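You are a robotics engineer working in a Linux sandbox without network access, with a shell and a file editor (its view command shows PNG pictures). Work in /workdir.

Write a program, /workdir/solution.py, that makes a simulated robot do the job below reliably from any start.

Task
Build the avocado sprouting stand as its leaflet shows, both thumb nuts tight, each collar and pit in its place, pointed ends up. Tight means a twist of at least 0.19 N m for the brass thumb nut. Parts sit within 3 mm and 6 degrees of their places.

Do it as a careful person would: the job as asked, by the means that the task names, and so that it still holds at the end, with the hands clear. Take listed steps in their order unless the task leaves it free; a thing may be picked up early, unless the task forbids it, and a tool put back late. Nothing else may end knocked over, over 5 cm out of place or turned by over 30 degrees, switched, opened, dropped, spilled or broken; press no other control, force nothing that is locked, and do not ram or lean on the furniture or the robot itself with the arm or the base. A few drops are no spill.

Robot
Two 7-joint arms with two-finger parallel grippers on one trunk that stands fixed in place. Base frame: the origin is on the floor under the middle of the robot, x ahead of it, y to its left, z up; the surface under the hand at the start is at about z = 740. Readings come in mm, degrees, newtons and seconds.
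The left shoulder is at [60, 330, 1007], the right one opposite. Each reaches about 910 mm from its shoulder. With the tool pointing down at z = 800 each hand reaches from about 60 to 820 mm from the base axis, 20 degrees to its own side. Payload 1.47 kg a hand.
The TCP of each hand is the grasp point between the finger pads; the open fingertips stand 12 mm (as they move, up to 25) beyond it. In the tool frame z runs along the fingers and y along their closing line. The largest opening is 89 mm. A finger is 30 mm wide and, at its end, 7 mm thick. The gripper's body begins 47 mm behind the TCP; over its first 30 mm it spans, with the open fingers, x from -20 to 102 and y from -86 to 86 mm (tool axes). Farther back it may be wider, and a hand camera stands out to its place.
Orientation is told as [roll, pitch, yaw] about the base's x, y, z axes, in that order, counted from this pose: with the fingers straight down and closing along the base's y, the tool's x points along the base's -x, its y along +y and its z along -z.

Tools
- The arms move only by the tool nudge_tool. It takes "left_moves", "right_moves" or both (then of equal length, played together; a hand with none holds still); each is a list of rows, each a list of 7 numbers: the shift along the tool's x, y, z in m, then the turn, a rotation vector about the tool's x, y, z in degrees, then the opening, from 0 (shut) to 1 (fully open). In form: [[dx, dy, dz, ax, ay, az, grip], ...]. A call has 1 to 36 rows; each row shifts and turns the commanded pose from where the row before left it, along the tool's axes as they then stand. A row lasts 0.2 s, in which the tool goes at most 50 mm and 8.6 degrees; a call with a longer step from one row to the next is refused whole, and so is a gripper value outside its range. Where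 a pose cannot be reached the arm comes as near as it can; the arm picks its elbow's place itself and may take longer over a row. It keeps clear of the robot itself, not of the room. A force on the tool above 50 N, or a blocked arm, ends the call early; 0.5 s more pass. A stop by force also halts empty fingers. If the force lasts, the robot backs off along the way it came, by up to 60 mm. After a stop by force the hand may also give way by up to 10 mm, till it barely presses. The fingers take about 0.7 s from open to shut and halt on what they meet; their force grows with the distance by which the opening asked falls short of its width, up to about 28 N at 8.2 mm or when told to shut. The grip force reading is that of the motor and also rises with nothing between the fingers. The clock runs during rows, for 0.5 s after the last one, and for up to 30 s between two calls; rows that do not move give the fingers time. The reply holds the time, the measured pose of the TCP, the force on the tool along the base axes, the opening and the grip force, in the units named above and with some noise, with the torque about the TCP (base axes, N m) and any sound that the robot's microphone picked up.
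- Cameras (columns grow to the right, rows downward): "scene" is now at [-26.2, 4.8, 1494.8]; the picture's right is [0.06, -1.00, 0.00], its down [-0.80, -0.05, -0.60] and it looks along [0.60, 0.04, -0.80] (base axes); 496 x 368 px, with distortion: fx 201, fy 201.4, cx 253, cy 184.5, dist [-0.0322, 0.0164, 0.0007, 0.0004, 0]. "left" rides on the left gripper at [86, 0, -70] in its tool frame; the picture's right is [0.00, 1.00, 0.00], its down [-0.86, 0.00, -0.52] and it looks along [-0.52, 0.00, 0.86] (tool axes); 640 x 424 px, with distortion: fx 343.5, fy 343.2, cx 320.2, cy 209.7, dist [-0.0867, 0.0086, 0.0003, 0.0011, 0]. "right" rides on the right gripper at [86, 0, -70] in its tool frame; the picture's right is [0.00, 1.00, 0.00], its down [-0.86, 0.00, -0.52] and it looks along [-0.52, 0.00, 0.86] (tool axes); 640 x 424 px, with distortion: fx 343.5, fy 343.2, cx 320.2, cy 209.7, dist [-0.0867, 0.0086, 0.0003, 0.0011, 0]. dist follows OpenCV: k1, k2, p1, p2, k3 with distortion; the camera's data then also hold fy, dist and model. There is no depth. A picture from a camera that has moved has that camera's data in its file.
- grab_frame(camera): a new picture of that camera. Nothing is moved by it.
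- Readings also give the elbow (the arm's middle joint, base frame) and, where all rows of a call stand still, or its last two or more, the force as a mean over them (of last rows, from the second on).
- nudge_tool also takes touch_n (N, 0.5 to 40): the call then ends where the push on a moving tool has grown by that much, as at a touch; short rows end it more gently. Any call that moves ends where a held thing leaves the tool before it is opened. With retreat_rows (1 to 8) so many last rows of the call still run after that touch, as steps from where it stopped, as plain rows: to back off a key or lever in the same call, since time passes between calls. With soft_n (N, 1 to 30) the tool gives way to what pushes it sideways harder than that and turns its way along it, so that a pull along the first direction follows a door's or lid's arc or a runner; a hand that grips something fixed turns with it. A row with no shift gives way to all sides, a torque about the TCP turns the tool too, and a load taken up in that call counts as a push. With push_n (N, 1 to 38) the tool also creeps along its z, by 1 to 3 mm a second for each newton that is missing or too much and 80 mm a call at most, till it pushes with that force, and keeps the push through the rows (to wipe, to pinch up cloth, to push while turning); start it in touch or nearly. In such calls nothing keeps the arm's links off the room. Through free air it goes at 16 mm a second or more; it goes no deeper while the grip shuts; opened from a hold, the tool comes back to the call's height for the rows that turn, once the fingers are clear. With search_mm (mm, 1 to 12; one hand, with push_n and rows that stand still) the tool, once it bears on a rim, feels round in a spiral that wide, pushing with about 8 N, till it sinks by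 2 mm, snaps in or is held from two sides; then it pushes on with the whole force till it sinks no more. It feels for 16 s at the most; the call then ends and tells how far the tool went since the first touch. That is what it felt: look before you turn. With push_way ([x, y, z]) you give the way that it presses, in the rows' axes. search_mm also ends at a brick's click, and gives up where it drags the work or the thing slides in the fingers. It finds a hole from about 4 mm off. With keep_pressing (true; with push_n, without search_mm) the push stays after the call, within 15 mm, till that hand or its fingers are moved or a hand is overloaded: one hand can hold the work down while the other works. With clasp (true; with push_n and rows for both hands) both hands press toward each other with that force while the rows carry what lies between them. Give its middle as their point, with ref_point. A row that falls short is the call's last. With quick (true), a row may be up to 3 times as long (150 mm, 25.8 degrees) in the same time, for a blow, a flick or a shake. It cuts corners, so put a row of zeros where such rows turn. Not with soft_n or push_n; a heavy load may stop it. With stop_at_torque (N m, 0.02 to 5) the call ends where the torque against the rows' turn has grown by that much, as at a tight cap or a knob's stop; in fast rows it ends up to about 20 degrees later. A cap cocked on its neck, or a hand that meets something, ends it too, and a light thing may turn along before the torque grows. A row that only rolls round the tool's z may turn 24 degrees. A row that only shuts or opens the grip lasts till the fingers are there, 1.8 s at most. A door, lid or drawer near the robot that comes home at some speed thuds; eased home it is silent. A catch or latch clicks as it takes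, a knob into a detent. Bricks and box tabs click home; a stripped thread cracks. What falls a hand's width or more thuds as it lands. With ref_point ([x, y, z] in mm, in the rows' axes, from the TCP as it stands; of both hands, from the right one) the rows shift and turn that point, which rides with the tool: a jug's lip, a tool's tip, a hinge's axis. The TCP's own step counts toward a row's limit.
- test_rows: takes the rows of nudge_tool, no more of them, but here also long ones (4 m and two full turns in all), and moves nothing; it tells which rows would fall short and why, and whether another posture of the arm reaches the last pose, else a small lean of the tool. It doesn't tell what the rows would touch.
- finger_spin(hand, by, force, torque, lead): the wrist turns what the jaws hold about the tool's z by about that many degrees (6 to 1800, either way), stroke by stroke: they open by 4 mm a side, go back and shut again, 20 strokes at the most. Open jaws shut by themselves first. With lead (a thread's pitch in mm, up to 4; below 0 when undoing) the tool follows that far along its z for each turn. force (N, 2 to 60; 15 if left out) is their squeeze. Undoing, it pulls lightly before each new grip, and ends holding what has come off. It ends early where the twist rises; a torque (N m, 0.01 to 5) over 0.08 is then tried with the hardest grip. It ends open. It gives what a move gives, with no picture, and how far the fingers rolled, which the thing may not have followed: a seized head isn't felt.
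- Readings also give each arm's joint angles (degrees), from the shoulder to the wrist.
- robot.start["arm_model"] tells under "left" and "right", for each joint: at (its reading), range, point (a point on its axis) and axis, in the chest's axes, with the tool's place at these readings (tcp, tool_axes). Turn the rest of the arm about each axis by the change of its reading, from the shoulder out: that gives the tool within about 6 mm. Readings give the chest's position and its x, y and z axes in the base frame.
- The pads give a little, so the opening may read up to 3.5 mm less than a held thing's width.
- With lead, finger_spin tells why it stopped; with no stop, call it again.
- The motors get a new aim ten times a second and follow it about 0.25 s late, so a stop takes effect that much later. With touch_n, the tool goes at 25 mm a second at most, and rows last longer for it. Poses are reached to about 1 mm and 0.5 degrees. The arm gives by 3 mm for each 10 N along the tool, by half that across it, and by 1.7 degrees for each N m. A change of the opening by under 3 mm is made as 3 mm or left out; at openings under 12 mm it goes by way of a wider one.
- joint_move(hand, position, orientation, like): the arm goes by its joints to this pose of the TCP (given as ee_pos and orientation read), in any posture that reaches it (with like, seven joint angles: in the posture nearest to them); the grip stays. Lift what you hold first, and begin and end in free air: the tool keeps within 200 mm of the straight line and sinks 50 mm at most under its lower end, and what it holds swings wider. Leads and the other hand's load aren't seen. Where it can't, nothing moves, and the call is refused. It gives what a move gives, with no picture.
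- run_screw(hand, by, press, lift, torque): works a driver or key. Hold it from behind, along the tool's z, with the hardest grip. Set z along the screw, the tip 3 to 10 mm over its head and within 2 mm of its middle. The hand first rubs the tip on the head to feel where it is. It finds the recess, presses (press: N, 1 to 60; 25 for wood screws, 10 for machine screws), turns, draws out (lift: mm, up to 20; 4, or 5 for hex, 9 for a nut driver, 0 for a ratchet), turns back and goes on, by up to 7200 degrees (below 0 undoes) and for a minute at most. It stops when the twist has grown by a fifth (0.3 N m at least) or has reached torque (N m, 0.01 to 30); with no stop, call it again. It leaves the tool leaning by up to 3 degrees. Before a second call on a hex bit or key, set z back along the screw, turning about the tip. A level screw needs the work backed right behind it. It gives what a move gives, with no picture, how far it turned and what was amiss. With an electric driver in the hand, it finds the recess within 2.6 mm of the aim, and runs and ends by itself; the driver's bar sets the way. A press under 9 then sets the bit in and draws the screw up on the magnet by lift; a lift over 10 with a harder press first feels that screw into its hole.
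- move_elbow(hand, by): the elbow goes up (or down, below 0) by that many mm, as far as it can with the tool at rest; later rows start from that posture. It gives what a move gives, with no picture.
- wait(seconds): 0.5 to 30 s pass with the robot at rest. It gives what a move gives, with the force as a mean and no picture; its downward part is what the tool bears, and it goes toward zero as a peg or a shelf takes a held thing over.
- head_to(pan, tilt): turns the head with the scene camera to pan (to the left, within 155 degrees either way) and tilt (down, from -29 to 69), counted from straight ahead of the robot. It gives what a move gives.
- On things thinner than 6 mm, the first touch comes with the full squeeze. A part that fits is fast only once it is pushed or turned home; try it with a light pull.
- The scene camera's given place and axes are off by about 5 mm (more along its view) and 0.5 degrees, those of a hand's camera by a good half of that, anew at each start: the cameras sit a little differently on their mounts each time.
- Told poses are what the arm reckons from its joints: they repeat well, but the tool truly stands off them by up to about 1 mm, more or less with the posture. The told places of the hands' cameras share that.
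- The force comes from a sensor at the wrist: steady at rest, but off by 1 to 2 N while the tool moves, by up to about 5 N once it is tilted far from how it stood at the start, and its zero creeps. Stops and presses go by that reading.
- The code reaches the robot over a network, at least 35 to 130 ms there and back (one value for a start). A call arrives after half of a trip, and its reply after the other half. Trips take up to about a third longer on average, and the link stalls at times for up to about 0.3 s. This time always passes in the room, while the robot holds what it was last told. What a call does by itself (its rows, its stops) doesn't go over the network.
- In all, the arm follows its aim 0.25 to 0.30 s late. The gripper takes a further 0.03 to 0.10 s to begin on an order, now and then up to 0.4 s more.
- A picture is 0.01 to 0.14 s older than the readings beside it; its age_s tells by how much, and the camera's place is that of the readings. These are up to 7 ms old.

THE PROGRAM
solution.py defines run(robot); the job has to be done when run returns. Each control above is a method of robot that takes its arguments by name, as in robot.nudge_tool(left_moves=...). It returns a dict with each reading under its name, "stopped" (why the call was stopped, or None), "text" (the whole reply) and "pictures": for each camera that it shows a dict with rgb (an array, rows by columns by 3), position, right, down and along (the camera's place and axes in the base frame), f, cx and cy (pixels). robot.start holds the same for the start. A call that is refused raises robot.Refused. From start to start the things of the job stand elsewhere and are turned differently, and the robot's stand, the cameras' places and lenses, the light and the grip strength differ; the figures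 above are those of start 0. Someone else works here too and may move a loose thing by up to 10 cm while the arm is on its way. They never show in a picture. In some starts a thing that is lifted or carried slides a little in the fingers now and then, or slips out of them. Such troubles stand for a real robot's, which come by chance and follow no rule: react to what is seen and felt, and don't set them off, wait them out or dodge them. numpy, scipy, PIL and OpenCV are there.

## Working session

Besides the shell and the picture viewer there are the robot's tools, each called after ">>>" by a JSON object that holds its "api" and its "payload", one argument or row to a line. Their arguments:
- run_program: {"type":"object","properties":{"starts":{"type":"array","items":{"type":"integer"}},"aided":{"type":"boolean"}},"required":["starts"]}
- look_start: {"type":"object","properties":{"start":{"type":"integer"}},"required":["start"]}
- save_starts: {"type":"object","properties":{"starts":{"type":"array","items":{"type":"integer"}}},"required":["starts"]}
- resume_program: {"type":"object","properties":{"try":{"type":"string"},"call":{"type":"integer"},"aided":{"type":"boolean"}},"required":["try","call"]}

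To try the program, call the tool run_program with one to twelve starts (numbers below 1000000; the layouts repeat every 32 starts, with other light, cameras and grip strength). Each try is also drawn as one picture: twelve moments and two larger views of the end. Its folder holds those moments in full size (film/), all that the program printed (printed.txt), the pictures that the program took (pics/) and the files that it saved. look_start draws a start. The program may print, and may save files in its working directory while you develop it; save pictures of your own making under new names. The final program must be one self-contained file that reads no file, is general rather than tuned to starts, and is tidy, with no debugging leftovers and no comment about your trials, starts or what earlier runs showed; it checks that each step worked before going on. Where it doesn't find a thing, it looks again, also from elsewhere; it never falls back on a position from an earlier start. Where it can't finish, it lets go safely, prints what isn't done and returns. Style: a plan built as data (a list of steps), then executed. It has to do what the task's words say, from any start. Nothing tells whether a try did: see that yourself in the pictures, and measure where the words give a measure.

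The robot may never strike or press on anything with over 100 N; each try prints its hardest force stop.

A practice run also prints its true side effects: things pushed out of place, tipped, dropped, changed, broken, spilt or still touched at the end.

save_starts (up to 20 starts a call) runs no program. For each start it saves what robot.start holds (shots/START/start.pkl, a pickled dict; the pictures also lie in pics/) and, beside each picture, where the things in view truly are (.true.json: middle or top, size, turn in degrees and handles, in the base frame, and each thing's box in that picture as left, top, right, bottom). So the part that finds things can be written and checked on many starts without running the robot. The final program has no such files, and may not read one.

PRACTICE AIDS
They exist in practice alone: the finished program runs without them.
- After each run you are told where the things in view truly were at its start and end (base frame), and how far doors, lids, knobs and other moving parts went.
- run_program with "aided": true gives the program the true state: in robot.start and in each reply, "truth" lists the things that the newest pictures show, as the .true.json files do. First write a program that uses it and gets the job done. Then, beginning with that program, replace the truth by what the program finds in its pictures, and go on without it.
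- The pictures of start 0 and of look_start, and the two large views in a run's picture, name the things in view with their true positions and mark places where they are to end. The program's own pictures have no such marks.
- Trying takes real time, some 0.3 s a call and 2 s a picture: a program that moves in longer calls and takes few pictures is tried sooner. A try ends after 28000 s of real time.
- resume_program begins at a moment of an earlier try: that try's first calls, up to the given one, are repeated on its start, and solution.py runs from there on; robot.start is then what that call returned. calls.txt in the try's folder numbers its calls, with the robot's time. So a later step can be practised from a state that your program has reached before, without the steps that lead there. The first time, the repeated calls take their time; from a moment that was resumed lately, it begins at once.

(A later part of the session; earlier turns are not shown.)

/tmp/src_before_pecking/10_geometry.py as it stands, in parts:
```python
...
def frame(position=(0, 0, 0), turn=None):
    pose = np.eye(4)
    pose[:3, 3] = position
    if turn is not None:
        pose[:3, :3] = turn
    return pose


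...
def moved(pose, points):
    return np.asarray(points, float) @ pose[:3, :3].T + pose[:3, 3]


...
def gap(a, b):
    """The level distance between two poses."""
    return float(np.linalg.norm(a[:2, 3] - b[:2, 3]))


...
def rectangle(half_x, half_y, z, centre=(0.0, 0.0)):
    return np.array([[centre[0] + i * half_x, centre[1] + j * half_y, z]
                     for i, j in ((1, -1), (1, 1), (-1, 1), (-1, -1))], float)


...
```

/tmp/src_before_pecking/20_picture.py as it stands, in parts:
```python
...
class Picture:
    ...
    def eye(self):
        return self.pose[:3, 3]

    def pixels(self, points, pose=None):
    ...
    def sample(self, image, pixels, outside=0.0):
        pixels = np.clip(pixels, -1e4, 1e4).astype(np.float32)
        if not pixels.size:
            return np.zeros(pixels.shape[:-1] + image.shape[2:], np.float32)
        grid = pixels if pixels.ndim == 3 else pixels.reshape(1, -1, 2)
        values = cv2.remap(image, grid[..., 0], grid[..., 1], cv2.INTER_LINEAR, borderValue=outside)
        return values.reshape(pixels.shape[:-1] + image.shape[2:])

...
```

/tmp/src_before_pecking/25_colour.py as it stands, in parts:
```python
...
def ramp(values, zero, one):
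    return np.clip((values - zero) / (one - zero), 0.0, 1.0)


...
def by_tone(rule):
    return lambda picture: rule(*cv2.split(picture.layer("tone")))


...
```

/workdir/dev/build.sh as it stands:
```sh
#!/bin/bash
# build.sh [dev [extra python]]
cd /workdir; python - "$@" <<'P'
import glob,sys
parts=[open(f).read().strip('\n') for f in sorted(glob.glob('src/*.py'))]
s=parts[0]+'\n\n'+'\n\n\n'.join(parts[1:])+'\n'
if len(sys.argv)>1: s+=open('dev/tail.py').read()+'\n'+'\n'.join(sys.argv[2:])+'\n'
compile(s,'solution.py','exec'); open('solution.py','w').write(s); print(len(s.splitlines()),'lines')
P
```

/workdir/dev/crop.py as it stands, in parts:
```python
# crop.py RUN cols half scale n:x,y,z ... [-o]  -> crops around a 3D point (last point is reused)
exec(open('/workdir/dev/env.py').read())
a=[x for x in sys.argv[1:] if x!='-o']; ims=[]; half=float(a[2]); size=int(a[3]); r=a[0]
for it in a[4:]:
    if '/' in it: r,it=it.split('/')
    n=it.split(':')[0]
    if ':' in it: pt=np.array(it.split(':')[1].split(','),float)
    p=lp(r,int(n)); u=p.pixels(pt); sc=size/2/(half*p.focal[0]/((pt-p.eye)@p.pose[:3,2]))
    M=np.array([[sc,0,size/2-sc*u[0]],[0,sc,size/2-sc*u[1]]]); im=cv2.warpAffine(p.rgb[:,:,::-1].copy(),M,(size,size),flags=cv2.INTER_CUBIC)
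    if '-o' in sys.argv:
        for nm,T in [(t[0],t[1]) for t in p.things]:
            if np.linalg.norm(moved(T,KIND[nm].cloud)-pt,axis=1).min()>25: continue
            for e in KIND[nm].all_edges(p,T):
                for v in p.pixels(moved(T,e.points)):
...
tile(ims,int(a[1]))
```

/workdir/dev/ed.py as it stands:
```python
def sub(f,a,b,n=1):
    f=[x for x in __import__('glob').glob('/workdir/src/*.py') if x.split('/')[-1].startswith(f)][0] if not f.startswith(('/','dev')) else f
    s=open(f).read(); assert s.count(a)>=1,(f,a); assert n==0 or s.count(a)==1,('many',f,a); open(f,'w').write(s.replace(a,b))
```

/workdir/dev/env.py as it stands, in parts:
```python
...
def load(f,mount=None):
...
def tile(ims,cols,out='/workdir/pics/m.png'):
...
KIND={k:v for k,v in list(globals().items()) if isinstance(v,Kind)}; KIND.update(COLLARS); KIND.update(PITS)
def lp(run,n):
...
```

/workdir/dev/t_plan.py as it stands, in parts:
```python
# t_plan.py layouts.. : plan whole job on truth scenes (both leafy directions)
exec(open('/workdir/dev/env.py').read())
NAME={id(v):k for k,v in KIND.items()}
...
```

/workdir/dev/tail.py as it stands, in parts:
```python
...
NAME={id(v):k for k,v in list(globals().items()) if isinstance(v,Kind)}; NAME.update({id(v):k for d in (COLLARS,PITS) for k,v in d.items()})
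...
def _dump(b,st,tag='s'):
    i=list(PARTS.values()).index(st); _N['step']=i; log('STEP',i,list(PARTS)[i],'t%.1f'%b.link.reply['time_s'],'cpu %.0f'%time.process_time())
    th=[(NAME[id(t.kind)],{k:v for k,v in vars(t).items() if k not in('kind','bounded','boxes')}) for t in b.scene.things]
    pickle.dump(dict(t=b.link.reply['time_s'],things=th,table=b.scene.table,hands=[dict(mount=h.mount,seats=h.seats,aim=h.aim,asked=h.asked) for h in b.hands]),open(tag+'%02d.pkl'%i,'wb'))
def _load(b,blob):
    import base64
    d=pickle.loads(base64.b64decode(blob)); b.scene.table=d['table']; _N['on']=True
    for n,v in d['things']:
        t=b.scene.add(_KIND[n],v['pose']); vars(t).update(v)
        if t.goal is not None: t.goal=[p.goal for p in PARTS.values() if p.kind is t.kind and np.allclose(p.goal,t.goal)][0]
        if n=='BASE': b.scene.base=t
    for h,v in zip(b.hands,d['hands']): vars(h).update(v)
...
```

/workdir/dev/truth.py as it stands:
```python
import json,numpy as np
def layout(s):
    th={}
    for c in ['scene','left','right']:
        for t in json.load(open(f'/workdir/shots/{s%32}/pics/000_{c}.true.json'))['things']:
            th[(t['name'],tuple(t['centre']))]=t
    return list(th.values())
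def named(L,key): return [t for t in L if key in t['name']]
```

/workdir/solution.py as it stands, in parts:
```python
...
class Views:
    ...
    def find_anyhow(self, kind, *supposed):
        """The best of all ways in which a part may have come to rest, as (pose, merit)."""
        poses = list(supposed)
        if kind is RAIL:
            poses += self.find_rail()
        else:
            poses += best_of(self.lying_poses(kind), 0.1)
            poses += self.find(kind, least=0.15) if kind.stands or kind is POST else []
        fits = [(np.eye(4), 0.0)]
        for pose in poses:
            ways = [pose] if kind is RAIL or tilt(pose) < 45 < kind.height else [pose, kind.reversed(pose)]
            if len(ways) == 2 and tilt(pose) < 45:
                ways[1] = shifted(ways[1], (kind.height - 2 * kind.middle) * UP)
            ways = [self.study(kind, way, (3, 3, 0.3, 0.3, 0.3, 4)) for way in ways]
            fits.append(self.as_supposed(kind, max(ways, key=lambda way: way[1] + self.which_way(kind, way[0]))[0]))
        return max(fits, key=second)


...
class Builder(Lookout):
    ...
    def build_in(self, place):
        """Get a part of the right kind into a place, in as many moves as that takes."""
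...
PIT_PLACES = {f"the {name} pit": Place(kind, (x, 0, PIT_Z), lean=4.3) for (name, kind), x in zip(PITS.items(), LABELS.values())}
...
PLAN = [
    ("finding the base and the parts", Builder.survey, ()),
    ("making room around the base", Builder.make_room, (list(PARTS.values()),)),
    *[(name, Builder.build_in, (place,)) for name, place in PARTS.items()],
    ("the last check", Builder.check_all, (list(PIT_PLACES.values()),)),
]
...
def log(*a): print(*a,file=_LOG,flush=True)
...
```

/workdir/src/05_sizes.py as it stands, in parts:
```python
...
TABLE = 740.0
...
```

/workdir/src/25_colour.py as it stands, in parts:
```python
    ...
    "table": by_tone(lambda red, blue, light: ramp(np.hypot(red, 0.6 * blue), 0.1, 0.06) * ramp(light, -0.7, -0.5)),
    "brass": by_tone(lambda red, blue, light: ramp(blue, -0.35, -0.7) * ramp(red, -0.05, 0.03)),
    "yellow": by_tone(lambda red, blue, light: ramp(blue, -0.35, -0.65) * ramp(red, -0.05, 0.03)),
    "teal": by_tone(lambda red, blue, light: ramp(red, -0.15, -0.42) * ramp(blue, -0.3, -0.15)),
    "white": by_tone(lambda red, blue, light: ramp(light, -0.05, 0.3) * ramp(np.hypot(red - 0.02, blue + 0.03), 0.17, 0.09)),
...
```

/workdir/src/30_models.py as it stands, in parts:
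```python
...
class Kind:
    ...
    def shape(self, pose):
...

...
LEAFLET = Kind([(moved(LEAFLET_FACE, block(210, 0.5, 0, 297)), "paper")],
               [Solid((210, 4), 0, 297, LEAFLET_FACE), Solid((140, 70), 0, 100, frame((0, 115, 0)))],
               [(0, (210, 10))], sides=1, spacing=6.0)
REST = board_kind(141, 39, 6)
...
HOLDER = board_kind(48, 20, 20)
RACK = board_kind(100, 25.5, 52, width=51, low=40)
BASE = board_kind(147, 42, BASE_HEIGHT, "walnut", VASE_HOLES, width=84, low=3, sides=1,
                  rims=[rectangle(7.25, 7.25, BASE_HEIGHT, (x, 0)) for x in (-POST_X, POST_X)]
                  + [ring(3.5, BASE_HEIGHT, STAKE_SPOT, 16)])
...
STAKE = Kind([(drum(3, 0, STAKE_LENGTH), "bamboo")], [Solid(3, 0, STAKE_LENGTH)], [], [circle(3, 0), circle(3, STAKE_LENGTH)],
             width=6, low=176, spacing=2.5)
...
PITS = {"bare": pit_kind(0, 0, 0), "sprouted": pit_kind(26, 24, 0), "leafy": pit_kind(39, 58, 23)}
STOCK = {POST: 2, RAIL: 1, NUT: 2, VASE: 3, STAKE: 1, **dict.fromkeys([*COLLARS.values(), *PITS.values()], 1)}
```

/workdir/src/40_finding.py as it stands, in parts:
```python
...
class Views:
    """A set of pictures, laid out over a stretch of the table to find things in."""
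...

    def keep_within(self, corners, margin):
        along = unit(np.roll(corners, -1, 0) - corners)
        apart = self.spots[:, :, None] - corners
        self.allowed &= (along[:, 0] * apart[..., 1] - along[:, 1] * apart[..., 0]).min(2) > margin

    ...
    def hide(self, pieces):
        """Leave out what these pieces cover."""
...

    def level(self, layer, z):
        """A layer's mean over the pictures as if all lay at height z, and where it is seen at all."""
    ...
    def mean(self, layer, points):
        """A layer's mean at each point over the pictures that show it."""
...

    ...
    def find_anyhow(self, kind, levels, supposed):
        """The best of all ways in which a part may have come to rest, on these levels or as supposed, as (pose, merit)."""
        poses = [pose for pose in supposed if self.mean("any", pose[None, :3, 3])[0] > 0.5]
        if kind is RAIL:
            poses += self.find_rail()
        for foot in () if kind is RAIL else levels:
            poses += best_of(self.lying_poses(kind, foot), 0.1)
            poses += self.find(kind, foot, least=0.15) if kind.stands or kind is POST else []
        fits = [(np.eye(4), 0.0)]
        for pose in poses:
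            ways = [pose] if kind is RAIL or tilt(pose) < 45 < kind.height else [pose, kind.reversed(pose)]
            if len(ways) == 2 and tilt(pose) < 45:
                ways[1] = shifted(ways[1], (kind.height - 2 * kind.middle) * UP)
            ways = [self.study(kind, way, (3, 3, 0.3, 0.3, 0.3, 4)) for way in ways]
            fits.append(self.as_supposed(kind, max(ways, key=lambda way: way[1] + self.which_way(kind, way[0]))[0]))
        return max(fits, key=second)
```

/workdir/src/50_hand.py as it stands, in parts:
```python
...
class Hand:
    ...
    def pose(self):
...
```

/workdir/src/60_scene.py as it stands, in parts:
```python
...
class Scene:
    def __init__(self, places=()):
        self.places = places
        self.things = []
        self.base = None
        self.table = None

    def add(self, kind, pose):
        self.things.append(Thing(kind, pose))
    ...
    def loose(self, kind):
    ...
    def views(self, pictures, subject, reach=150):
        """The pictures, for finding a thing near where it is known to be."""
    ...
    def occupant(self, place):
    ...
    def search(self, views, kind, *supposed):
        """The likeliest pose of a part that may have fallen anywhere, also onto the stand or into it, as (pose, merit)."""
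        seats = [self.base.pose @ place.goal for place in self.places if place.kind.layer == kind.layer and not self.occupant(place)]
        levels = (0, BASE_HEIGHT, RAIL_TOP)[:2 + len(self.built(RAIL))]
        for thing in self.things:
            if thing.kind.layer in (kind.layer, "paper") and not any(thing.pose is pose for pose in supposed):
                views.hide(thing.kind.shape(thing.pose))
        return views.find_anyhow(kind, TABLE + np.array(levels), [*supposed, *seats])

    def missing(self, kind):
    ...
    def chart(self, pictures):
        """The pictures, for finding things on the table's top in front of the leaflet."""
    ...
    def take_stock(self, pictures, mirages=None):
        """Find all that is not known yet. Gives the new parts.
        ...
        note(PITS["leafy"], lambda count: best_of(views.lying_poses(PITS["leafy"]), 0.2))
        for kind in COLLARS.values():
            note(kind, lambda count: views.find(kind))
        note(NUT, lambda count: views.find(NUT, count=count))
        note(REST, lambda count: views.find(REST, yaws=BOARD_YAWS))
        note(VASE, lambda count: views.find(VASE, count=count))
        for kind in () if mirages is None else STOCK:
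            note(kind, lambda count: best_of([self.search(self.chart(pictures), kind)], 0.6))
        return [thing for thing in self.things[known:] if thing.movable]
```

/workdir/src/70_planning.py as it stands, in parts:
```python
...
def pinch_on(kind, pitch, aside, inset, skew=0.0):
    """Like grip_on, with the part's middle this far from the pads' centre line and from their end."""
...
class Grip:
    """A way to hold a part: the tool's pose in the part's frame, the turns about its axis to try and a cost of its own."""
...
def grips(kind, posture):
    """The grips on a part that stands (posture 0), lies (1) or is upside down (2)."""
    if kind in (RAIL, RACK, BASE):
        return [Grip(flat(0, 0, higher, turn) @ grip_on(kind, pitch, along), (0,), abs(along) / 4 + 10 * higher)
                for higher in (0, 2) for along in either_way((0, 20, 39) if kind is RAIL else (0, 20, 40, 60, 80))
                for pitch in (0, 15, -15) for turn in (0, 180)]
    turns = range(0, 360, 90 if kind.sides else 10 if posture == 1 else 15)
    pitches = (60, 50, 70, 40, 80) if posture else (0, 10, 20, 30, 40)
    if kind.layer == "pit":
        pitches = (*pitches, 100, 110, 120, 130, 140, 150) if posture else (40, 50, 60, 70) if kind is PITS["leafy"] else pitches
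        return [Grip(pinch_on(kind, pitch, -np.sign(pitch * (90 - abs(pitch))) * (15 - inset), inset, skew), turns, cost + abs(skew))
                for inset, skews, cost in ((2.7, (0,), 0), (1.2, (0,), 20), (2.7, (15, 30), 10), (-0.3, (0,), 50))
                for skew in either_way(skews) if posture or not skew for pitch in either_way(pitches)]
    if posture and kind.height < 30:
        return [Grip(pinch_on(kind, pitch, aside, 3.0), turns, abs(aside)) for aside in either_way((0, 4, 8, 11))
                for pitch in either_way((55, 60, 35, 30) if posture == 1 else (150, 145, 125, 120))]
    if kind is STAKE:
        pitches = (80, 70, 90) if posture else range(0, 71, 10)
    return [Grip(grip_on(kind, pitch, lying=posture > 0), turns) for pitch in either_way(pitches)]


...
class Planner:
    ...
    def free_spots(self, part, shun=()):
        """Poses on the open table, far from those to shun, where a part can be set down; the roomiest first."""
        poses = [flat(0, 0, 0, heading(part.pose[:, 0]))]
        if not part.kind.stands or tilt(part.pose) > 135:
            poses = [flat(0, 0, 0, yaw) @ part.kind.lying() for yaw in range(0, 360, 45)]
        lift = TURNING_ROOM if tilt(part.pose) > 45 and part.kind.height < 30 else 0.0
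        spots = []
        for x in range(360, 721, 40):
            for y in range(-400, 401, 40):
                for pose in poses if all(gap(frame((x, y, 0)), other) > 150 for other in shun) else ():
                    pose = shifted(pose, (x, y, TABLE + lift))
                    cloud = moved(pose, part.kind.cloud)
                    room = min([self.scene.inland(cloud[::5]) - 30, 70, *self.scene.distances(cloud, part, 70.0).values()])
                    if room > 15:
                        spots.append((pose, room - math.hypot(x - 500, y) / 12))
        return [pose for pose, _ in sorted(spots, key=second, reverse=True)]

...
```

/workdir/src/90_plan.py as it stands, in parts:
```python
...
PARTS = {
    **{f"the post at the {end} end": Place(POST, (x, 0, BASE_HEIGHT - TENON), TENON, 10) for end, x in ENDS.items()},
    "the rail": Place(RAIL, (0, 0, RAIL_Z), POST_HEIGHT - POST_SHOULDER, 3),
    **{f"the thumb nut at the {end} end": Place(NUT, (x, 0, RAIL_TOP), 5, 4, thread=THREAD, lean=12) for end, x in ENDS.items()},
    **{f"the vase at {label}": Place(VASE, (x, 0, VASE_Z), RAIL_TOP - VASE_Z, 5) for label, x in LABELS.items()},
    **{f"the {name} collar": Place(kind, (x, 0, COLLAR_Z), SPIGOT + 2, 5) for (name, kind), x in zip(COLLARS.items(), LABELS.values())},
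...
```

```bash
cd /workdir && python - <<'E'
exec(open('/workdir/dev/ed.py').read())
sub('40','''        poses = [pose for pose in supposed if self.mean("any", pose[None, :3, 3])[0] > 0.5]
''','''        poses = list(supposed)
''')
sub('60','''            if thing.kind.layer in (kind.layer, "paper") and not any(thing.pose is pose for pose in supposed):
''','''            misleading = thing.movable or thing.kind.layer in (kind.layer, "paper") or kind is STAKE
            if misleading and not any(thing.pose is pose for pose in supposed):
''')
E
cat > dev/moves.py <<'E'
# moves.py RUN.. : jumps of loose things between pictures (aided runs)
import sys,glob,pickle,numpy as np
for a in sys.argv[1:]:
  for d in sorted(glob.glob(f'/workdir/runs/{a}*')):
    known=[]; out=[]
    for f in sorted(glob.glob(d+'/p[0-9]*.pkl')):
        p=pickle.load(open(f,'rb')); th=p.get('truth'); th=th['things'] if isinstance(th,dict) else th or []
        for t in th:
            c=np.array(t['centre']); same=[k for k in known if k[0]==t['name']]
            if not any(np.linalg.norm(k[1]-c)<6 for k in same):
                if int(f[-7:-4])>16 and c[2]<815 and not(p['held'] and np.linalg.norm(p['told_tool'][:2,3]-c[:2])<70):
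                    k=min(same,key=lambda k:np.linalg.norm(k[1]-c),default=None)
                    if k and np.linalg.norm(k[1]-c)<130 and abs(k[1][2]-c[2])<8: out.append(f"p{f[-7:-4]} {t['name'][:14]} {k[1]}(p{k[2]}) d{c-k[1]} yaw{t['yaw']-k[3]:.0f}")
                known.append([t['name'],c,f[-7:-4],t['yaw']])
            else: min(same,key=lambda k:np.linalg.norm(k[1]-c))[2]=f[-7:-4]
    print(d.split('/')[-1],*out,sep='\n   ')
E
python dev/moves.py 014 017; grep -n -B6 "not where it was seen" runs/017_start100/log.txt | head -9 | cut -c1-180
```

```text
169-    study RAIL p[44] ag1.58 at[636.2  15.3 820.4] d[ 0.  -0.1  0.4] r[-0.1  0.4  0.3]
170-SITS RAIL True 1 [ 0. -0.  0.] tilt 0.0 [0. 0.] TRUE t0 [636.0, 16.0, 824.0]
171-STEP 3 the thumb nut at the NEW end t328.7 cpu 99
172-  MOVE NUT [607.  573.4 740. ] left final=True to [630.1 145.3 829. ] cost 5 [-150.   -0.   -0.] c0 [153.  -0.  -0.] c5
173-  #134 t334 l nudge_ n18  p[605.9 573.1 825.1] a[-149.8   -0.1   -0.2] F[-0.8 -0.2 -0.6] w45.5  q[-18  34  -8  95   5  52   3]
174-    study NUT p[45] ag0.75 at[611.9 572.8 740. ] d[ 4.9 -0.6 -0. ] r[ 0.  0. -0.]
175:TROUBLE the part is not where it was seen
--
724-  MOVE leafy [636.2 -60.9 852.8] right final=True to [637.8 -61.9 852.5] cost 82 [171.  44.  -4.] c32 [-163.   50.   -0.] c30Traceback (most recent call last):
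  File "/workdir/dev/moves.py", line 14, in <module>
    known.append([t['name'],c,f[-7:-4],t['yaw']])
                                       ~^^^^^^^
KeyError: 'yaw'
```

```bash
cd /workdir && sed -i "s/for t in th:/for t in [t for t in th if 'yaw' in t]:/" dev/moves.py && python dev/moves.py 014 017; grep STOCK runs/017_start100/log.txt | head -3 | cut -c1-700;  python dev/crop.py 017_start100 4 90 300 45:607,573,748 1 2 9 
```

```text
014_start64
   p050 brass thumb nu [724. 265. 748.](p049) d[-57. -35.   0.] yaw81
   p076 brass thumb nu [399.  40. 748.](p075) d[-11.  -2.   0.] yaw-27
   p119 glass vase [647. 106. 806.](p119) d[  2. -76.   0.] yaw6
   p124 glass vase [649.  30. 806.](p123) d[  2. -80.   0.] yaw62
   p173 leafy avocado  [ 402. -185.  755.](p172) d[  4. -42.   0.] yaw4
014_start67
   p058 glass vase [646. 169. 806.](p058) d[ -1. -78.   0.] yaw-96
   p063 glass vase [645.  91. 806.](p063) d[  1. -80.   0.] yaw-36
   p075 yellow pit col [ 490. -159.  749.](p074) d[-66.  39.   0.] yaw0
014_start70
   p028 vase rail [398. 145. 744.](p027) d[-47.  47.   0.] yaw0
   p068 glass vase [644.  73. 806.](p068) d[ -3. -78.   0.] yaw-74
   p073 glass vase [641.  -5. 806.](p073) d[ -1. -77.   0.] yaw200
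014_start71
   p090 glass vase [630. -46. 806.](p089) d[ -1. -80.   0.] yaw-174
   p098 glass vase [ 629. -126.  806.](p098) d[  2. -78.   0.] yaw50
017_start100
   p019 bare avocado p [ 752. -255.  809.](p018) d[-40.  -1.   0.] yaw0
   p019 sprouted avoca [ 760. -315.  807.](p018) d[-40.  -1.   0.] yaw0
   p019 pit holder [ 753. -265.  766.](p018) d[-40.  -1.   0.] yaw0
   p080 glass vase [633.  93. 806.](p080) d[  3. -77.   0.] yaw169
   p085 glass vase [636.  16. 806.](p084) d[  2. -78.   0.] yaw-172
017_start96
   p038 sprouting stan [648.  29. 751.](p037) d[17.  0.  0.] yaw0
   p038 stand post [646. 160. 793.](p037) d[17. -1.  0.] yaw0
   p087 glass vase [664. 108. 806.](p087) d[  0. -78.   0.] yaw7
   p092 glass vase [664.  30. 806.](p091) d[  2. -78.   0.] yaw61
STOCK [('LEAFLET', 777, 26, 740), ('BASE', 637, 16, 740), ('RAIL', 461, -227, 740), ('POST', 459, 235, 745), ('POST', 458, 179, 744), ('HOLDER', 458, 207, 740), ('RACK', 754, -265, 741), ('bare', 752, -255, 788), ('sprouted', 760, -315, 788), ('STAKE', 765, -350, 753), ('leafy', 804, -244, 758), ('white', 630, -355, 741), ('teal', 642, -203, 740), ('yellow', 541, -235, 741), ('NUT', 712, 293, 740), ('NUT', 607, 573, 740), ('REST', 526, -2, 741), ('VASE', 439, 88, 740), ('VASE', 620, 215, 740), ('VASE', 641, 369, 740)] [array([ 2.3,  1.2, -3. ,  0.1, -0.1, -0.1,  0.4, -0.2, -0.1]), array([-1.2,  4. ,  3.1,  0.1,  0.1,  0.2, -0.3,  0.2, -0.8])]
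STOCK [('LEAFLET', 777, 26, 740), ('BASE', 636, 15, 740), ('HOLDER', 458, 207, 740), ('RACK', 714, -267, 741), ('leafy', 357, 185, 759), ('white', 630, -355, 741), ('teal', 642, -203, 740), ('yellow', 541, -235, 741), ('NUT', 712, 293, 740), ('REST', 526, -2, 741), ('VASE', 439, 88, 740), ('VASE', 620, 215, 740), ('VASE', 641, 369, 740), ('bare', 712, -257, 788), ('sprouted', 721, -316, 788), ('STAKE', 725, -351, 753), ('NUT', 601, 301, 740)] [array([ 2.3,  1.2, -3. ,  0.1, -0.1, -0.1,  0.4, -0.2, -0.1]), array([-1.2,  4. ,  3.1,  0.1,  0.1,  0.2, -0.3,  0.2, -0.8])]
STOCK [('LEAFLET', 777, 26, 740), ('BASE', 635, 16, 740), ('HOLDER', 458, 207, 740), ('RACK', 714, -267, 741), ('REST', 526, -2, 741), ('STAKE', 725, -351, 753)] [array([ 2.3,  1.2, -3. ,  0.1, -0.1, -0.1,  0.4, -0.2, -0.1]), array([-1.2,  4. ,  3.1,  0.1,  0.1,  0.2, -0.3,  0.2, -0.8])]
```

View /workdir/pics/m.png

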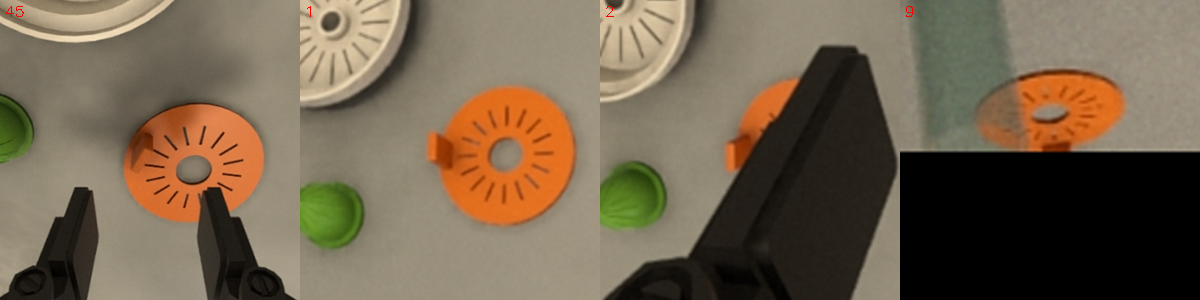

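```bash
cd /workdir && python - <<'E'
exec(open('/workdir/dev/env.py').read())
import collections
ims=[]
for s in (0,1,2,4,5,7,9,12,14,17,20,25):
    im=cv2.imread(f'shots/{s}/pics/000_scene.png') if os.path.exists(f'shots/{s}/pics/000_scene.png') else None
for d in sorted(glob.glob('runs/015_*')+glob.glob('runs/017_*')+glob.glob('runs/014_start7*')):
    r=os.path.basename(d); P=[lp(r,n) for n in range(1,9)]
    V=Views(P); pts=np.dstack([V.spots,np.full(V.spots.shape[:2],TABLE)])
    tot=np.zeros(pts.shape); cnt=np.zeros(pts.shape[:2])
    for p in P:
        px=p.pixels(pts); w=p.sample(p.clear,px)/(1+np.linalg.norm(pts[...,:2]-p.eye[:2],axis=2)/60)**4; tot+=w[...,None]*p.sample(p.smooth,px); cnt+=w
    im=(tot/np.maximum(cnt,1e-9)[...,None])[::-1,::-1,::-1].astype(np.uint8).copy()
    cv2.rectangle(im,(int((660-400)/3),int((1010-720)/3)),(int((660+400)/3),int((1010-360)/3)),(0,0,255),1)
    cv2.putText(im,r[4:],(4,14),0,.5,(0,0,255),1); ims.append(im)
tile(ims[:12],3)
E
```

```text
(no output)
```

View /workdir/pics/m.png

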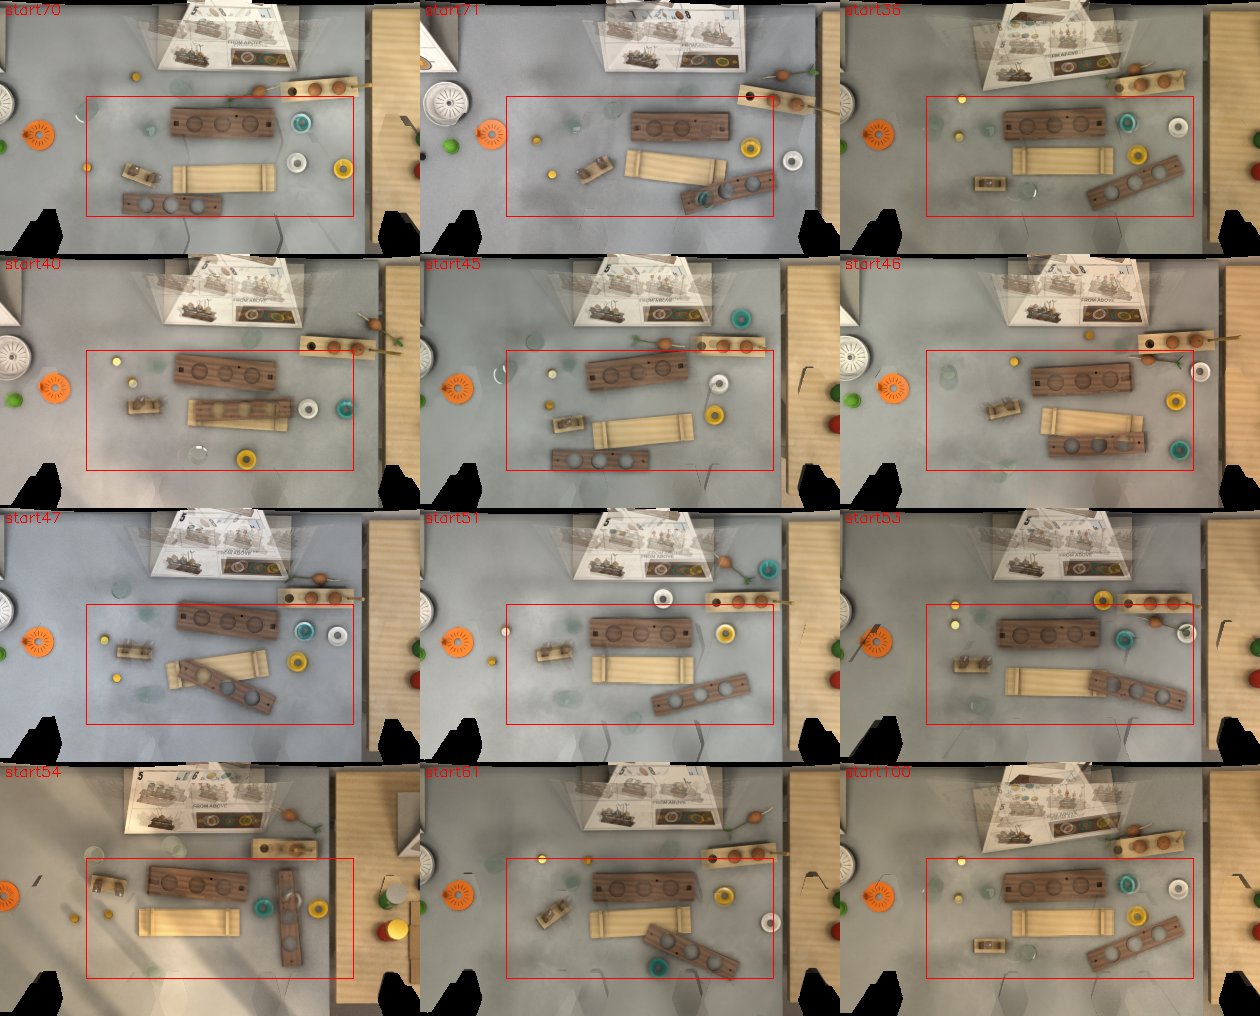

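```bash
cd /workdir && python - <<'E'
exec(open('/workdir/dev/ed.py').read())
sub('25','''    "brass": by_tone(lambda red, blue, light: ramp(blue, -0.35, -0.7) * ramp(red, -0.05, 0.03)),
    "yellow": by_tone(lambda red, blue, light: ramp(blue, -0.35, -0.65) * ramp(red, -0.05, 0.03)),
''','''    "brass": by_tone(lambda red, blue, light: ramp(blue, -0.35, -0.7) * ramp(red, -0.05, 0.03) * ramp(red, 0.58, 0.45)),
    "yellow": by_tone(lambda red, blue, light: ramp(blue, -0.35, -0.65) * ramp(red, -0.05, 0.03) * ramp(red, 0.58, 0.45)),
''')
sub('60','''        self.table = None
''','''        self.table = None
        self.clutter = np.zeros((0, 2))
''')
sub('60','''        return [thing for thing in self.things[known:] if thing.movable]''','''        for rest in self.loose(REST):
            views.hide(REST.shape(rest.pose))
        self.clutter = views.clutter()
        return [thing for thing in self.things[known:] if thing.movable]''')
sub('40','''    def keep_within(self, corners, margin):''','''    def clutter(self):
        """The spots on the table where something stands that has not been hidden as known."""
        total, weight = self.level("table", TABLE)
        return self.spots[ndimage.binary_opening(self.allowed & (weight > 0.9) & (total < 0.3 * weight), iterations=5)]

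    def keep_within(self, corners, margin):''')
sub('70','''                for pose in poses if all(gap(frame((x, y, 0)), other) > 150 for other in shun) else ():
''','''                bare = (np.linalg.norm(self.scene.clutter - (x, y), axis=1) > 90).all()
                for pose in poses if bare and all(gap(frame((x, y, 0)), other) > 150 for other in shun) else ():
''')
sub('dev/tail.py',"table=b.scene.table,","table=b.scene.table,clutter=b.scene.clutter,")
sub('dev/tail.py',"b.scene.table=d['table'];","b.scene.table=d['table']; b.scene.clutter=d.get('clutter',b.scene.clutter);")
E
cat > dev/t_survey.py <<'E'
# t_survey.py RUN.. : redo take_stock on the survey pictures, compare with truth, draw clutter
import sys; A=sys.argv[1:]; sys.argv=['x']; __name__='m'
exec(open('/workdir/dev/t_plan.py').read())
TN={'POST':'stand post','RAIL':'vase rail','VASE':'glass vase','NUT':'brass thumb nut','white':'white pit collar','teal':'teal pit collar','yellow':'yellow pit collar','bare':'bare avocado pit','sprouted':'sprouted avocado pit','leafy':'leafy avocado pit','STAKE':'bamboo stake'}
for d in sorted(sum((glob.glob(f'/workdir/runs/{a}*') for a in A),[]),key=lambda d:int(d.split('start')[-1])):
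    s=int(d.split('start')[-1]); r=os.path.basename(d); st=pickle.load(open((glob.glob(d+'/r00.pkl')+glob.glob(d+'/s00.pkl'))[0],'rb')); L=layout(s); out=[]
    P=[lp(r,n) for n in range(1,17)]
    for p in P: p.mount=st['hands'][p.hand=='right']['mount']
    S=Scene(list(PARTS.values())); S.chart(P[:8]); S.base=S.add(BASE,[v['pose'] for n,v in st['things'] if n=='BASE'][0]); t0=time.time(); S.take_stock(P)
    for k,n in TN.items():
        f=[t.pose for t in S.loose(KIND[k])]; t=[x for x in L if x['name']==n]
        if len(f)<STOCK.get(KIND[k],1): out.append('MISSING '+k)
        for T in f:
            c=moved(T,(0,0,41 if k=='leafy' else 4)); e=min([np.linalg.norm(c[:2]-x['centre'][:2]) for x in t] or [-1])
            if e>4: out.append(f'{k} off {e:.0f} {c.round()}')
    c=S.clutter; c=c[(c[:,1]<480)]
    print(s,s%32,out,[NAME[id(k)] for k in (RACK,HOLDER,REST,LEAFLET) if S.missing(k)],'clutter',sorted({(int(x//60*60),int(y//60*60)) for x,y in c}),'%.0fs'%(time.time()-t0),flush=True)
E
(python dev/t_survey.py 015 > /tmp/a.txt 2>&1 &); python dev/t_survey.py 014 017; sleep 30; cat /tmp/a.txt
```

```text
64 0 [] [] clutter [] 7s
67 3 [] [] clutter [] 7s
70 6 [] [] clutter [] 7s
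71 7 ['MISSING teal'] [] clutter [(540, 360), (540, 420), (600, 360), (600, 420)] 7s
96 0 [] [] clutter [] 7s
100 4 [] [] clutter [] 8s
36 4 [] [] clutter [] 7s
40 8 [] [] clutter [(540, 420), (600, 420)] 8s
45 13 [] [] clutter [] 7s
46 14 [] [] clutter [(540, 420), (600, 420)] 7s
47 15 [] [] clutter [] 7s
51 19 [] [] clutter [] 7s
53 21 ['MISSING NUT'] [] clutter [] 6s
54 22 ['MISSING white'] [] clutter [] 7s
61 29 [] [] clutter [] 7s
```

```bash
cd /workdir; cat > dev/x_leafy.py <<'E'
def _again(b,place):
    for k in range(2):
        b.scene.occupant(place).goal=None; log('AGAIN',k)
        b.build_in(place)
_i=[s[0] for s in PLAN].index('the leafy pit'); PLAN.insert(_i+1,('again',_again,(PIT_PLACES['the leafy pit'],)))
E
dev/build.sh dev "$(cat dev/x_leafy.py)"; python -m pyflakes solution.py 2>&1 | head; python dev/t_plan.py 0 2>&1 | tail -3
```

```text
2293 lines
python3.13: No module named pyflakes
0 R leaf:r-24/70c66 [4s max 1]
```

```bash
cd /workdir; python - <<'E'
exec(open('/workdir/dev/ed.py').read())
sub('70','''        return [Grip(pinch_on(kind, pitch, -np.sign(pitch * (90 - abs(pitch))) * (15 - inset), inset, skew), turns, cost + abs(skew))
''','''        behind_leaves = (40, 50) if kind is PITS["leafy"] else ()
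        return [Grip(pinch_on(kind, pitch, -np.sign(pitch * (90 - abs(pitch))) * (15 - inset), inset, skew), turns,
                     cost + abs(skew) + 40 * (pitch in behind_leaves))
''')
E
dev/build.sh dev "$(cat dev/x_leafy.py)"
```

```text
2295 lines
```

>>> {"api": "run_program", "payload": {
  "starts": [97,98,99,101,103,104,105,107,109,110,114,118],
  "aided": true
}}

```text
start 97: the program ran to its end; ended at 1297 s after 451 calls; force stops 0; side effects: none; picture: runs/018_start97/film.png
truly, at the start (base frame, mm): sprouting stand base middle [634.0, 4.0, 751.0], turned -91.0 degrees; stand post middle [581.0, 282.0, 791.0], turned -109.0 degrees; stand post middle [562.0, 229.0, 791.0], turned -109.0 degrees; vase rail middle [398.0, 127.0, 748.0], turned -75.0 degrees; glass vase middle [430.0, 389.0, 790.0], turned -139.0 degrees; white pit collar middle [635.0, -285.0, 749.0], turned 156.0 degrees; bare avocado pit middle [746.0, -203.0, 809.0], turned -89.0 degrees; glass vase middle [756.0, 279.0, 790.0], turned -4.0 degrees; teal pit collar middle [470.0, -282.0, 749.0], turned 123.0 degrees; sprouted avocado pit middle [747.0, -263.0, 807.0], turned -89.0 degrees; glass vase middle [664.0, 272.0, 790.0], turned -86.0 degrees; yellow pit collar middle [533.0, -183.0, 749.0], turned -114.0 degrees; leafy avocado pit middle [764.0, 116.0, 755.0], turned 2.0 degrees; bamboo stake middle [748.0, -299.0, 852.0], turned -89.0 degrees; brass thumb nut middle [583.0, 398.0, 748.0], turned 37.0 degrees; brass thumb nut middle [675.0, 335.0, 748.0], turned -171.0 degrees
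truly, at the end (base frame, mm): sprouting stand base middle [634.0, 4.0, 751.0], turned -92.0 degrees; stand post middle [630.0, -126.0, 793.0], turned -94.0 degrees; stand post middle [637.0, 134.0, 793.0], turned 176.0 degrees; vase rail middle [634.0, 4.0, 824.0], turned -91.0 degrees; glass vase middle [635.0, 81.0, 806.0], turned 144.0 degrees; white pit collar middle [635.0, 81.0, 857.0], turned 154.0 degrees; bare avocado pit middle [635.0, 81.0, 874.0], turned -107.0 degrees; glass vase middle [632.0, -74.0, 806.0], turned -66.0 degrees; teal pit collar middle [634.0, 4.0, 857.0], turned 166.0 degrees; sprouted avocado pit middle [634.0, 4.0, 871.0], turned -17.0 degrees; glass vase middle [634.0, 3.0, 806.0], turned -133.0 degrees; yellow pit collar middle [631.0, -74.0, 857.0], turned -70.0 degrees; leafy avocado pit middle [633.0, -72.0, 893.0], turned 81.0 degrees; bamboo stake middle [654.0, -36.0, 846.0], turned -32.0 degrees; brass thumb nut middle [637.0, 134.0, 837.0], turned 5.0 degrees; brass thumb nut middle [630.0, -126.0, 837.0], turned 23.0 degrees
The stand is built.

start 98: the program ran to its end; ended at 2764 s after 1173 calls; force stops 1, the hardest at 50 N; side effects: sprouter stake on the floor; picture: runs/018_start98/film.png
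truly, at the start (base frame, mm): sprouting stand base middle [649.0, -10.0, 751.0], turned -89.0 degrees; stand post middle [522.0, 237.0, 791.0], turned -99.0 degrees; stand post middle [513.0, 182.0, 791.0], turned -99.0 degrees; vase rail middle [442.0, -61.0, 755.0], turned -58.0 degrees; glass vase middle [599.0, 292.0, 790.0], turned -170.0 degrees; white pit collar middle [484.0, -372.0, 749.0], turned -95.0 degrees; bare avocado pit middle [725.0, -290.0, 809.0], turned -97.0 degrees; glass vase middle [402.0, 127.0, 790.0], turned 54.0 degrees; teal pit collar middle [565.0, -316.0, 749.0], turned 146.0 degrees; sprouted avocado pit middle [718.0, -350.0, 807.0], turned -97.0 degrees; glass vase middle [785.0, 279.0, 790.0], turned -165.0 degrees; yellow pit collar middle [745.0, -149.0, 749.0], turned 92.0 degrees; leafy avocado pit middle [499.0, -266.0, 758.0], turned 141.0 degrees; bamboo stake middle [714.0, -385.0, 852.0], turned -97.0 degrees; brass thumb nut middle [339.0, 282.0, 748.0], turned 26.0 degrees; brass thumb nut middle [591.0, 221.0, 748.0], turned -116.0 degrees
truly, at the end (base frame, mm): sprouting stand base middle [648.0, -9.0, 751.0], turned -90.0 degrees; stand post middle [647.0, -139.0, 793.0], turned 177.0 degrees; stand post middle [649.0, 121.0, 793.0], turned -2.0 degrees; vase rail middle [648.0, -9.0, 824.0], turned -90.0 degrees; glass vase middle [648.0, -8.0, 806.0], turned 144.0 degrees; white pit collar middle [650.0, 68.0, 857.0], turned -50.0 degrees; bare avocado pit middle [650.0, 68.0, 874.0], turned -90.0 degrees; glass vase middle [649.0, 69.0, 806.0], turned 24.0 degrees; teal pit collar middle [648.0, -9.0, 857.0], turned -171.0 degrees; sprouted avocado pit middle [648.0, -9.0, 871.0], turned 0.0 degrees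; glass vase middle [648.0, -87.0, 806.0], turned 133.0 degrees; yellow pit collar middle [648.0, -88.0, 857.0], turned -163.0 degrees; leafy avocado pit middle [647.0, -87.0, 893.0], turned 169.0 degrees; brass thumb nut middle [649.0, 121.0, 837.0], turned 10.0 degrees; brass thumb nut middle [647.0, -139.0, 837.0], turned -111.0 degrees; salsa jar middle [495.0, -600.0, 778.0], turned -90.0 degrees
Stopped because the part is nowhere in sight. Not done: the stake, the last check.

start 99: the program did not end by itself; ended at 71 s after 39 calls; force stops 0; side effects: none; picture: runs/018_start99/film.png
truly, at the start (base frame, mm): sprouting stand base middle [646.0, 90.0, 751.0], turned -90.0 degrees; stand post middle [544.0, 379.0, 791.0], turned -90.0 degrees; stand post middle [544.0, 323.0, 791.0], turned -90.0 degrees; vase rail middle [479.0, 47.0, 759.0], turned 103.0 degrees; glass vase middle [676.0, 318.0, 790.0], turned 26.0 degrees; white pit collar middle [610.0, -276.0, 749.0], turned 22.0 degrees; bare avocado pit middle [714.0, -165.0, 809.0], turned -82.0 degrees; glass vase middle [752.0, 290.0, 790.0], turned -86.0 degrees; teal pit collar middle [629.0, -187.0, 749.0], turned 179.0 degrees; sprouted avocado pit middle [722.0, -224.0, 807.0], turned -82.0 degrees; glass vase middle [752.0, 417.0, 790.0], turned -106.0 degrees; yellow pit collar middle [490.0, -159.0, 749.0], turned -57.0 degrees; leafy avocado pit middle [728.0, 155.0, 764.0], turned 69.0 degrees; bamboo stake middle [728.0, -260.0, 852.0], turned -82.0 degrees; brass thumb nut middle [373.0, 401.0, 748.0], turned 57.0 degrees; brass thumb nut middle [351.0, 293.0, 748.0], turned 144.0 degrees
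truly, at the end (base frame, mm): sprouting stand base middle [646.0, 90.0, 751.0], turned -90.0 degrees; vase rail middle [479.0, 47.0, 759.0], turned 103.0 degrees; glass vase middle [676.0, 318.0, 790.0], turned 26.0 degrees; white pit collar middle [610.0, -276.0, 749.0], turned 22.0 degrees; bare avocado pit middle [714.0, -165.0, 809.0], turned -82.0 degrees; glass vase middle [752.0, 290.0, 790.0], turned -86.0 degrees; teal pit collar middle [629.0, -187.0, 749.0], turned 179.0 degrees; sprouted avocado pit middle [722.0, -224.0, 807.0], turned -82.0 degrees; yellow pit collar middle [490.0, -159.0, 749.0], turned -57.0 degrees; leafy avocado pit middle [728.0, 155.0, 764.0], turned 69.0 degrees; bamboo stake middle [728.0, -260.0, 852.0], turned -82.0 degrees; brass thumb nut middle [373.0, 401.0, 748.0], turned 57.0 degrees; rail rest middle [501.0, 105.0, 749.0], turned -82.0 degrees; sprouting stand leaflet middle [890.0, 89.0, 873.0], turned -90.0 degrees; salsa jar middle [495.0, -500.0, 778.0], turned -90.0 degrees; pit holder middle [715.0, -175.0, 766.0], turned -82.0 degrees

start 101: the program ran to its end; ended at 2153 s after 837 calls; force stops 1, the hardest at 52 N; side effects: none; picture: runs/018_start101/film.png
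truly, at the start (base frame, mm): sprouting stand base middle [634.0, 2.0, 751.0], turned -88.0 degrees; stand post middle [542.0, 249.0, 791.0], turned -97.0 degrees; stand post middle [535.0, 193.0, 791.0], turned -97.0 degrees; vase rail middle [458.0, -188.0, 744.0], turned -72.0 degrees; glass vase middle [437.0, 69.0, 790.0], turned 56.0 degrees; white pit collar middle [825.0, -295.0, 749.0], turned 7.0 degrees; bare avocado pit middle [678.0, -283.0, 809.0], turned -94.0 degrees; glass vase middle [727.0, 152.0, 790.0], turned 99.0 degrees; teal pit collar middle [739.0, -47.0, 749.0], turned -148.0 degrees; sprouted avocado pit middle [675.0, -343.0, 807.0], turned -94.0 degrees; glass vase middle [620.0, 212.0, 790.0], turned -35.0 degrees; yellow pit collar middle [563.0, -318.0, 749.0], turned -170.0 degrees; leafy avocado pit middle [568.0, -183.0, 758.0], turned 82.0 degrees; bamboo stake middle [672.0, -379.0, 852.0], turned -94.0 degrees; brass thumb nut middle [396.0, 199.0, 748.0], turned 111.0 degrees; brass thumb nut middle [577.0, 343.0, 748.0], turned -135.0 degrees
truly, at the end (base frame, mm): sprouting stand base middle [634.0, 1.0, 751.0], turned -87.0 degrees; stand post middle [640.0, -128.0, 793.0], turned -90.0 degrees; stand post middle [628.0, 131.0, 793.0], turned -90.0 degrees; vase rail middle [634.0, 1.0, 824.0], turned -87.0 degrees; glass vase middle [630.0, 80.0, 806.0], turned 28.0 degrees; white pit collar middle [630.0, 79.0, 857.0], turned 24.0 degrees; bare avocado pit middle [630.0, 79.0, 874.0], turned -88.0 degrees; glass vase middle [639.0, -76.0, 806.0], turned 59.0 degrees; teal pit collar middle [634.0, 1.0, 857.0], turned -116.0 degrees; sprouted avocado pit middle [634.0, 1.0, 871.0], turned -13.0 degrees; glass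 vase middle [634.0, 1.0, 806.0], turned -47.0 degrees; yellow pit collar middle [639.0, -76.0, 857.0], turned -166.0 degrees; leafy avocado pit middle [638.0, -77.0, 893.0], turned -100.0 degrees; bamboo stake middle [657.0, -36.0, 846.0], turned -37.0 degrees; brass thumb nut middle [628.0, 131.0, 837.0], turned 99.0 degrees; brass thumb nut middle [640.0, -128.0, 837.0], turned 96.0 degrees
The stand is built.

start 103: the simulator could not run this start; take another

start 104: the program ran to its end; ended at 1721 s after 664 calls; force stops 0; side effects: none; picture: runs/018_start104/film.png
truly, at the start (base frame, mm): sprouting stand base middle [654.0, -18.0, 751.0], turned -95.0 degrees; stand post middle [548.0, 254.0, 791.0], turned -87.0 degrees; stand post middle [551.0, 198.0, 791.0], turned -87.0 degrees; vase rail middle [541.0, -74.0, 762.0], turned 92.0 degrees; glass vase middle [748.0, -90.0, 790.0], turned 89.0 degrees; white pit collar middle [544.0, -269.0, 749.0], turned 11.0 degrees; bare avocado pit middle [731.0, -342.0, 809.0], turned -94.0 degrees; glass vase middle [675.0, 183.0, 790.0], turned -85.0 degrees; teal pit collar middle [544.0, -381.0, 749.0], turned -29.0 degrees; sprouted avocado pit middle [728.0, -402.0, 807.0], turned -94.0 degrees; glass vase middle [415.0, 61.0, 790.0], turned -178.0 degrees; yellow pit collar middle [395.0, -81.0, 749.0], turned -97.0 degrees; leafy avocado pit middle [786.0, -478.0, 755.0], turned -33.0 degrees; bamboo stake middle [725.0, -438.0, 852.0], turned -94.0 degrees; brass thumb nut middle [690.0, 309.0, 748.0], turned -118.0 degrees; brass thumb nut middle [627.0, 262.0, 748.0], turned 179.0 degrees
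truly, at the end (base frame, mm): sprouting stand base middle [653.0, -17.0, 751.0], turned -95.0 degrees; stand post middle [641.0, -147.0, 793.0], turned -97.0 degrees; stand post middle [665.0, 112.0, 793.0], turned -98.0 degrees; vase rail middle [654.0, -17.0, 824.0], turned -95.0 degrees; glass vase middle [647.0, -95.0, 806.0], turned 130.0 degrees; white pit collar middle [661.0, 60.0, 857.0], turned 50.0 degrees; bare avocado pit middle [661.0, 60.0, 874.0], turned -4.0 degrees; glass vase middle [654.0, -17.0, 806.0], turned -121.0 degrees; teal pit collar middle [654.0, -18.0, 857.0], turned 10.0 degrees; sprouted avocado pit middle [654.0, -18.0, 871.0], turned 10.0 degrees; glass vase middle [661.0, 61.0, 806.0], turned 147.0 degrees; yellow pit collar middle [646.0, -94.0, 857.0], turned -88.0 degrees; leafy avocado pit middle [645.0, -96.0, 893.0], turned -123.0 degrees; bamboo stake middle [671.0, -58.0, 846.0], turned -35.0 degrees; brass thumb nut middle [665.0, 112.0, 837.0], turned -153.0 degrees; brass thumb nut middle [641.0, -147.0, 837.0], turned 100.0 degrees
The stand is built.

start 105: the simulator could not run this start; take another

start 107: the program ran to its end; ended at 1284 s after 466 calls; force stops 0; side effects: none; picture: runs/018_start107/film.png
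truly, at the start (base frame, mm): sprouting stand base middle [646.0, 26.0, 751.0], turned -90.0 degrees; stand post middle [512.0, 240.0, 791.0], turned -87.0 degrees; stand post middle [515.0, 184.0, 791.0], turned -87.0 degrees; vase rail middle [427.0, -113.0, 755.0], turned -17.0 degrees; glass vase middle [419.0, 82.0, 790.0], turned -110.0 degrees; white pit collar middle [562.0, -333.0, 749.0], turned 173.0 degrees; bare avocado pit middle [726.0, -288.0, 809.0], turned -93.0 degrees; glass vase middle [598.0, 230.0, 790.0], turned -32.0 degrees; teal pit collar middle [643.0, -253.0, 749.0], turned -91.0 degrees; sprouted avocado pit middle [722.0, -348.0, 807.0], turned -93.0 degrees; glass vase middle [738.0, 29.0, 790.0], turned 39.0 degrees; yellow pit collar middle [548.0, -252.0, 749.0], turned -97.0 degrees; leafy avocado pit middle [440.0, -227.0, 755.0], turned -123.0 degrees; bamboo stake middle [720.0, -384.0, 852.0], turned -93.0 degrees; brass thumb nut middle [641.0, 398.0, 748.0], turned 87.0 degrees; brass thumb nut middle [534.0, 310.0, 748.0], turned 70.0 degrees
truly, at the end (base frame, mm): sprouting stand base middle [646.0, 27.0, 751.0], turned -90.0 degrees; stand post middle [645.0, -103.0, 793.0], turned -93.0 degrees; stand post middle [647.0, 157.0, 793.0], turned -3.0 degrees; vase rail middle [646.0, 27.0, 824.0], turned -90.0 degrees; glass vase middle [646.0, 105.0, 806.0], turned -139.0 degrees; white pit collar middle [646.0, 105.0, 857.0], turned -127.0 degrees; bare avocado pit middle [646.0, 105.0, 874.0], turned -149.0 degrees; glass vase middle [646.0, 28.0, 806.0], turned -62.0 degrees; teal pit collar middle [647.0, 28.0, 857.0], turned -62.0 degrees; sprouted avocado pit middle [647.0, 28.0, 871.0], turned -21.0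 degrees; glass vase middle [645.0, -51.0, 806.0], turned 8.0 degrees; yellow pit collar middle [645.0, -51.0, 857.0], turned -67.0 degrees; leafy avocado pit middle [646.0, -50.0, 893.0], turned 79.0 degrees; bamboo stake middle [666.0, -12.0, 846.0], turned -30.0 degrees; brass thumb nut middle [645.0, -103.0, 837.0], turned -8.0 degrees; brass thumb nut middle [647.0, 157.0, 837.0], turned 40.0 degrees
The stand is built.

start 109: the simulator could not run this start; take another

start 110: the simulator could not run this start; take another

start 114: the simulator could not run this start; take another

start 118: the simulator could not run this start; take another
```

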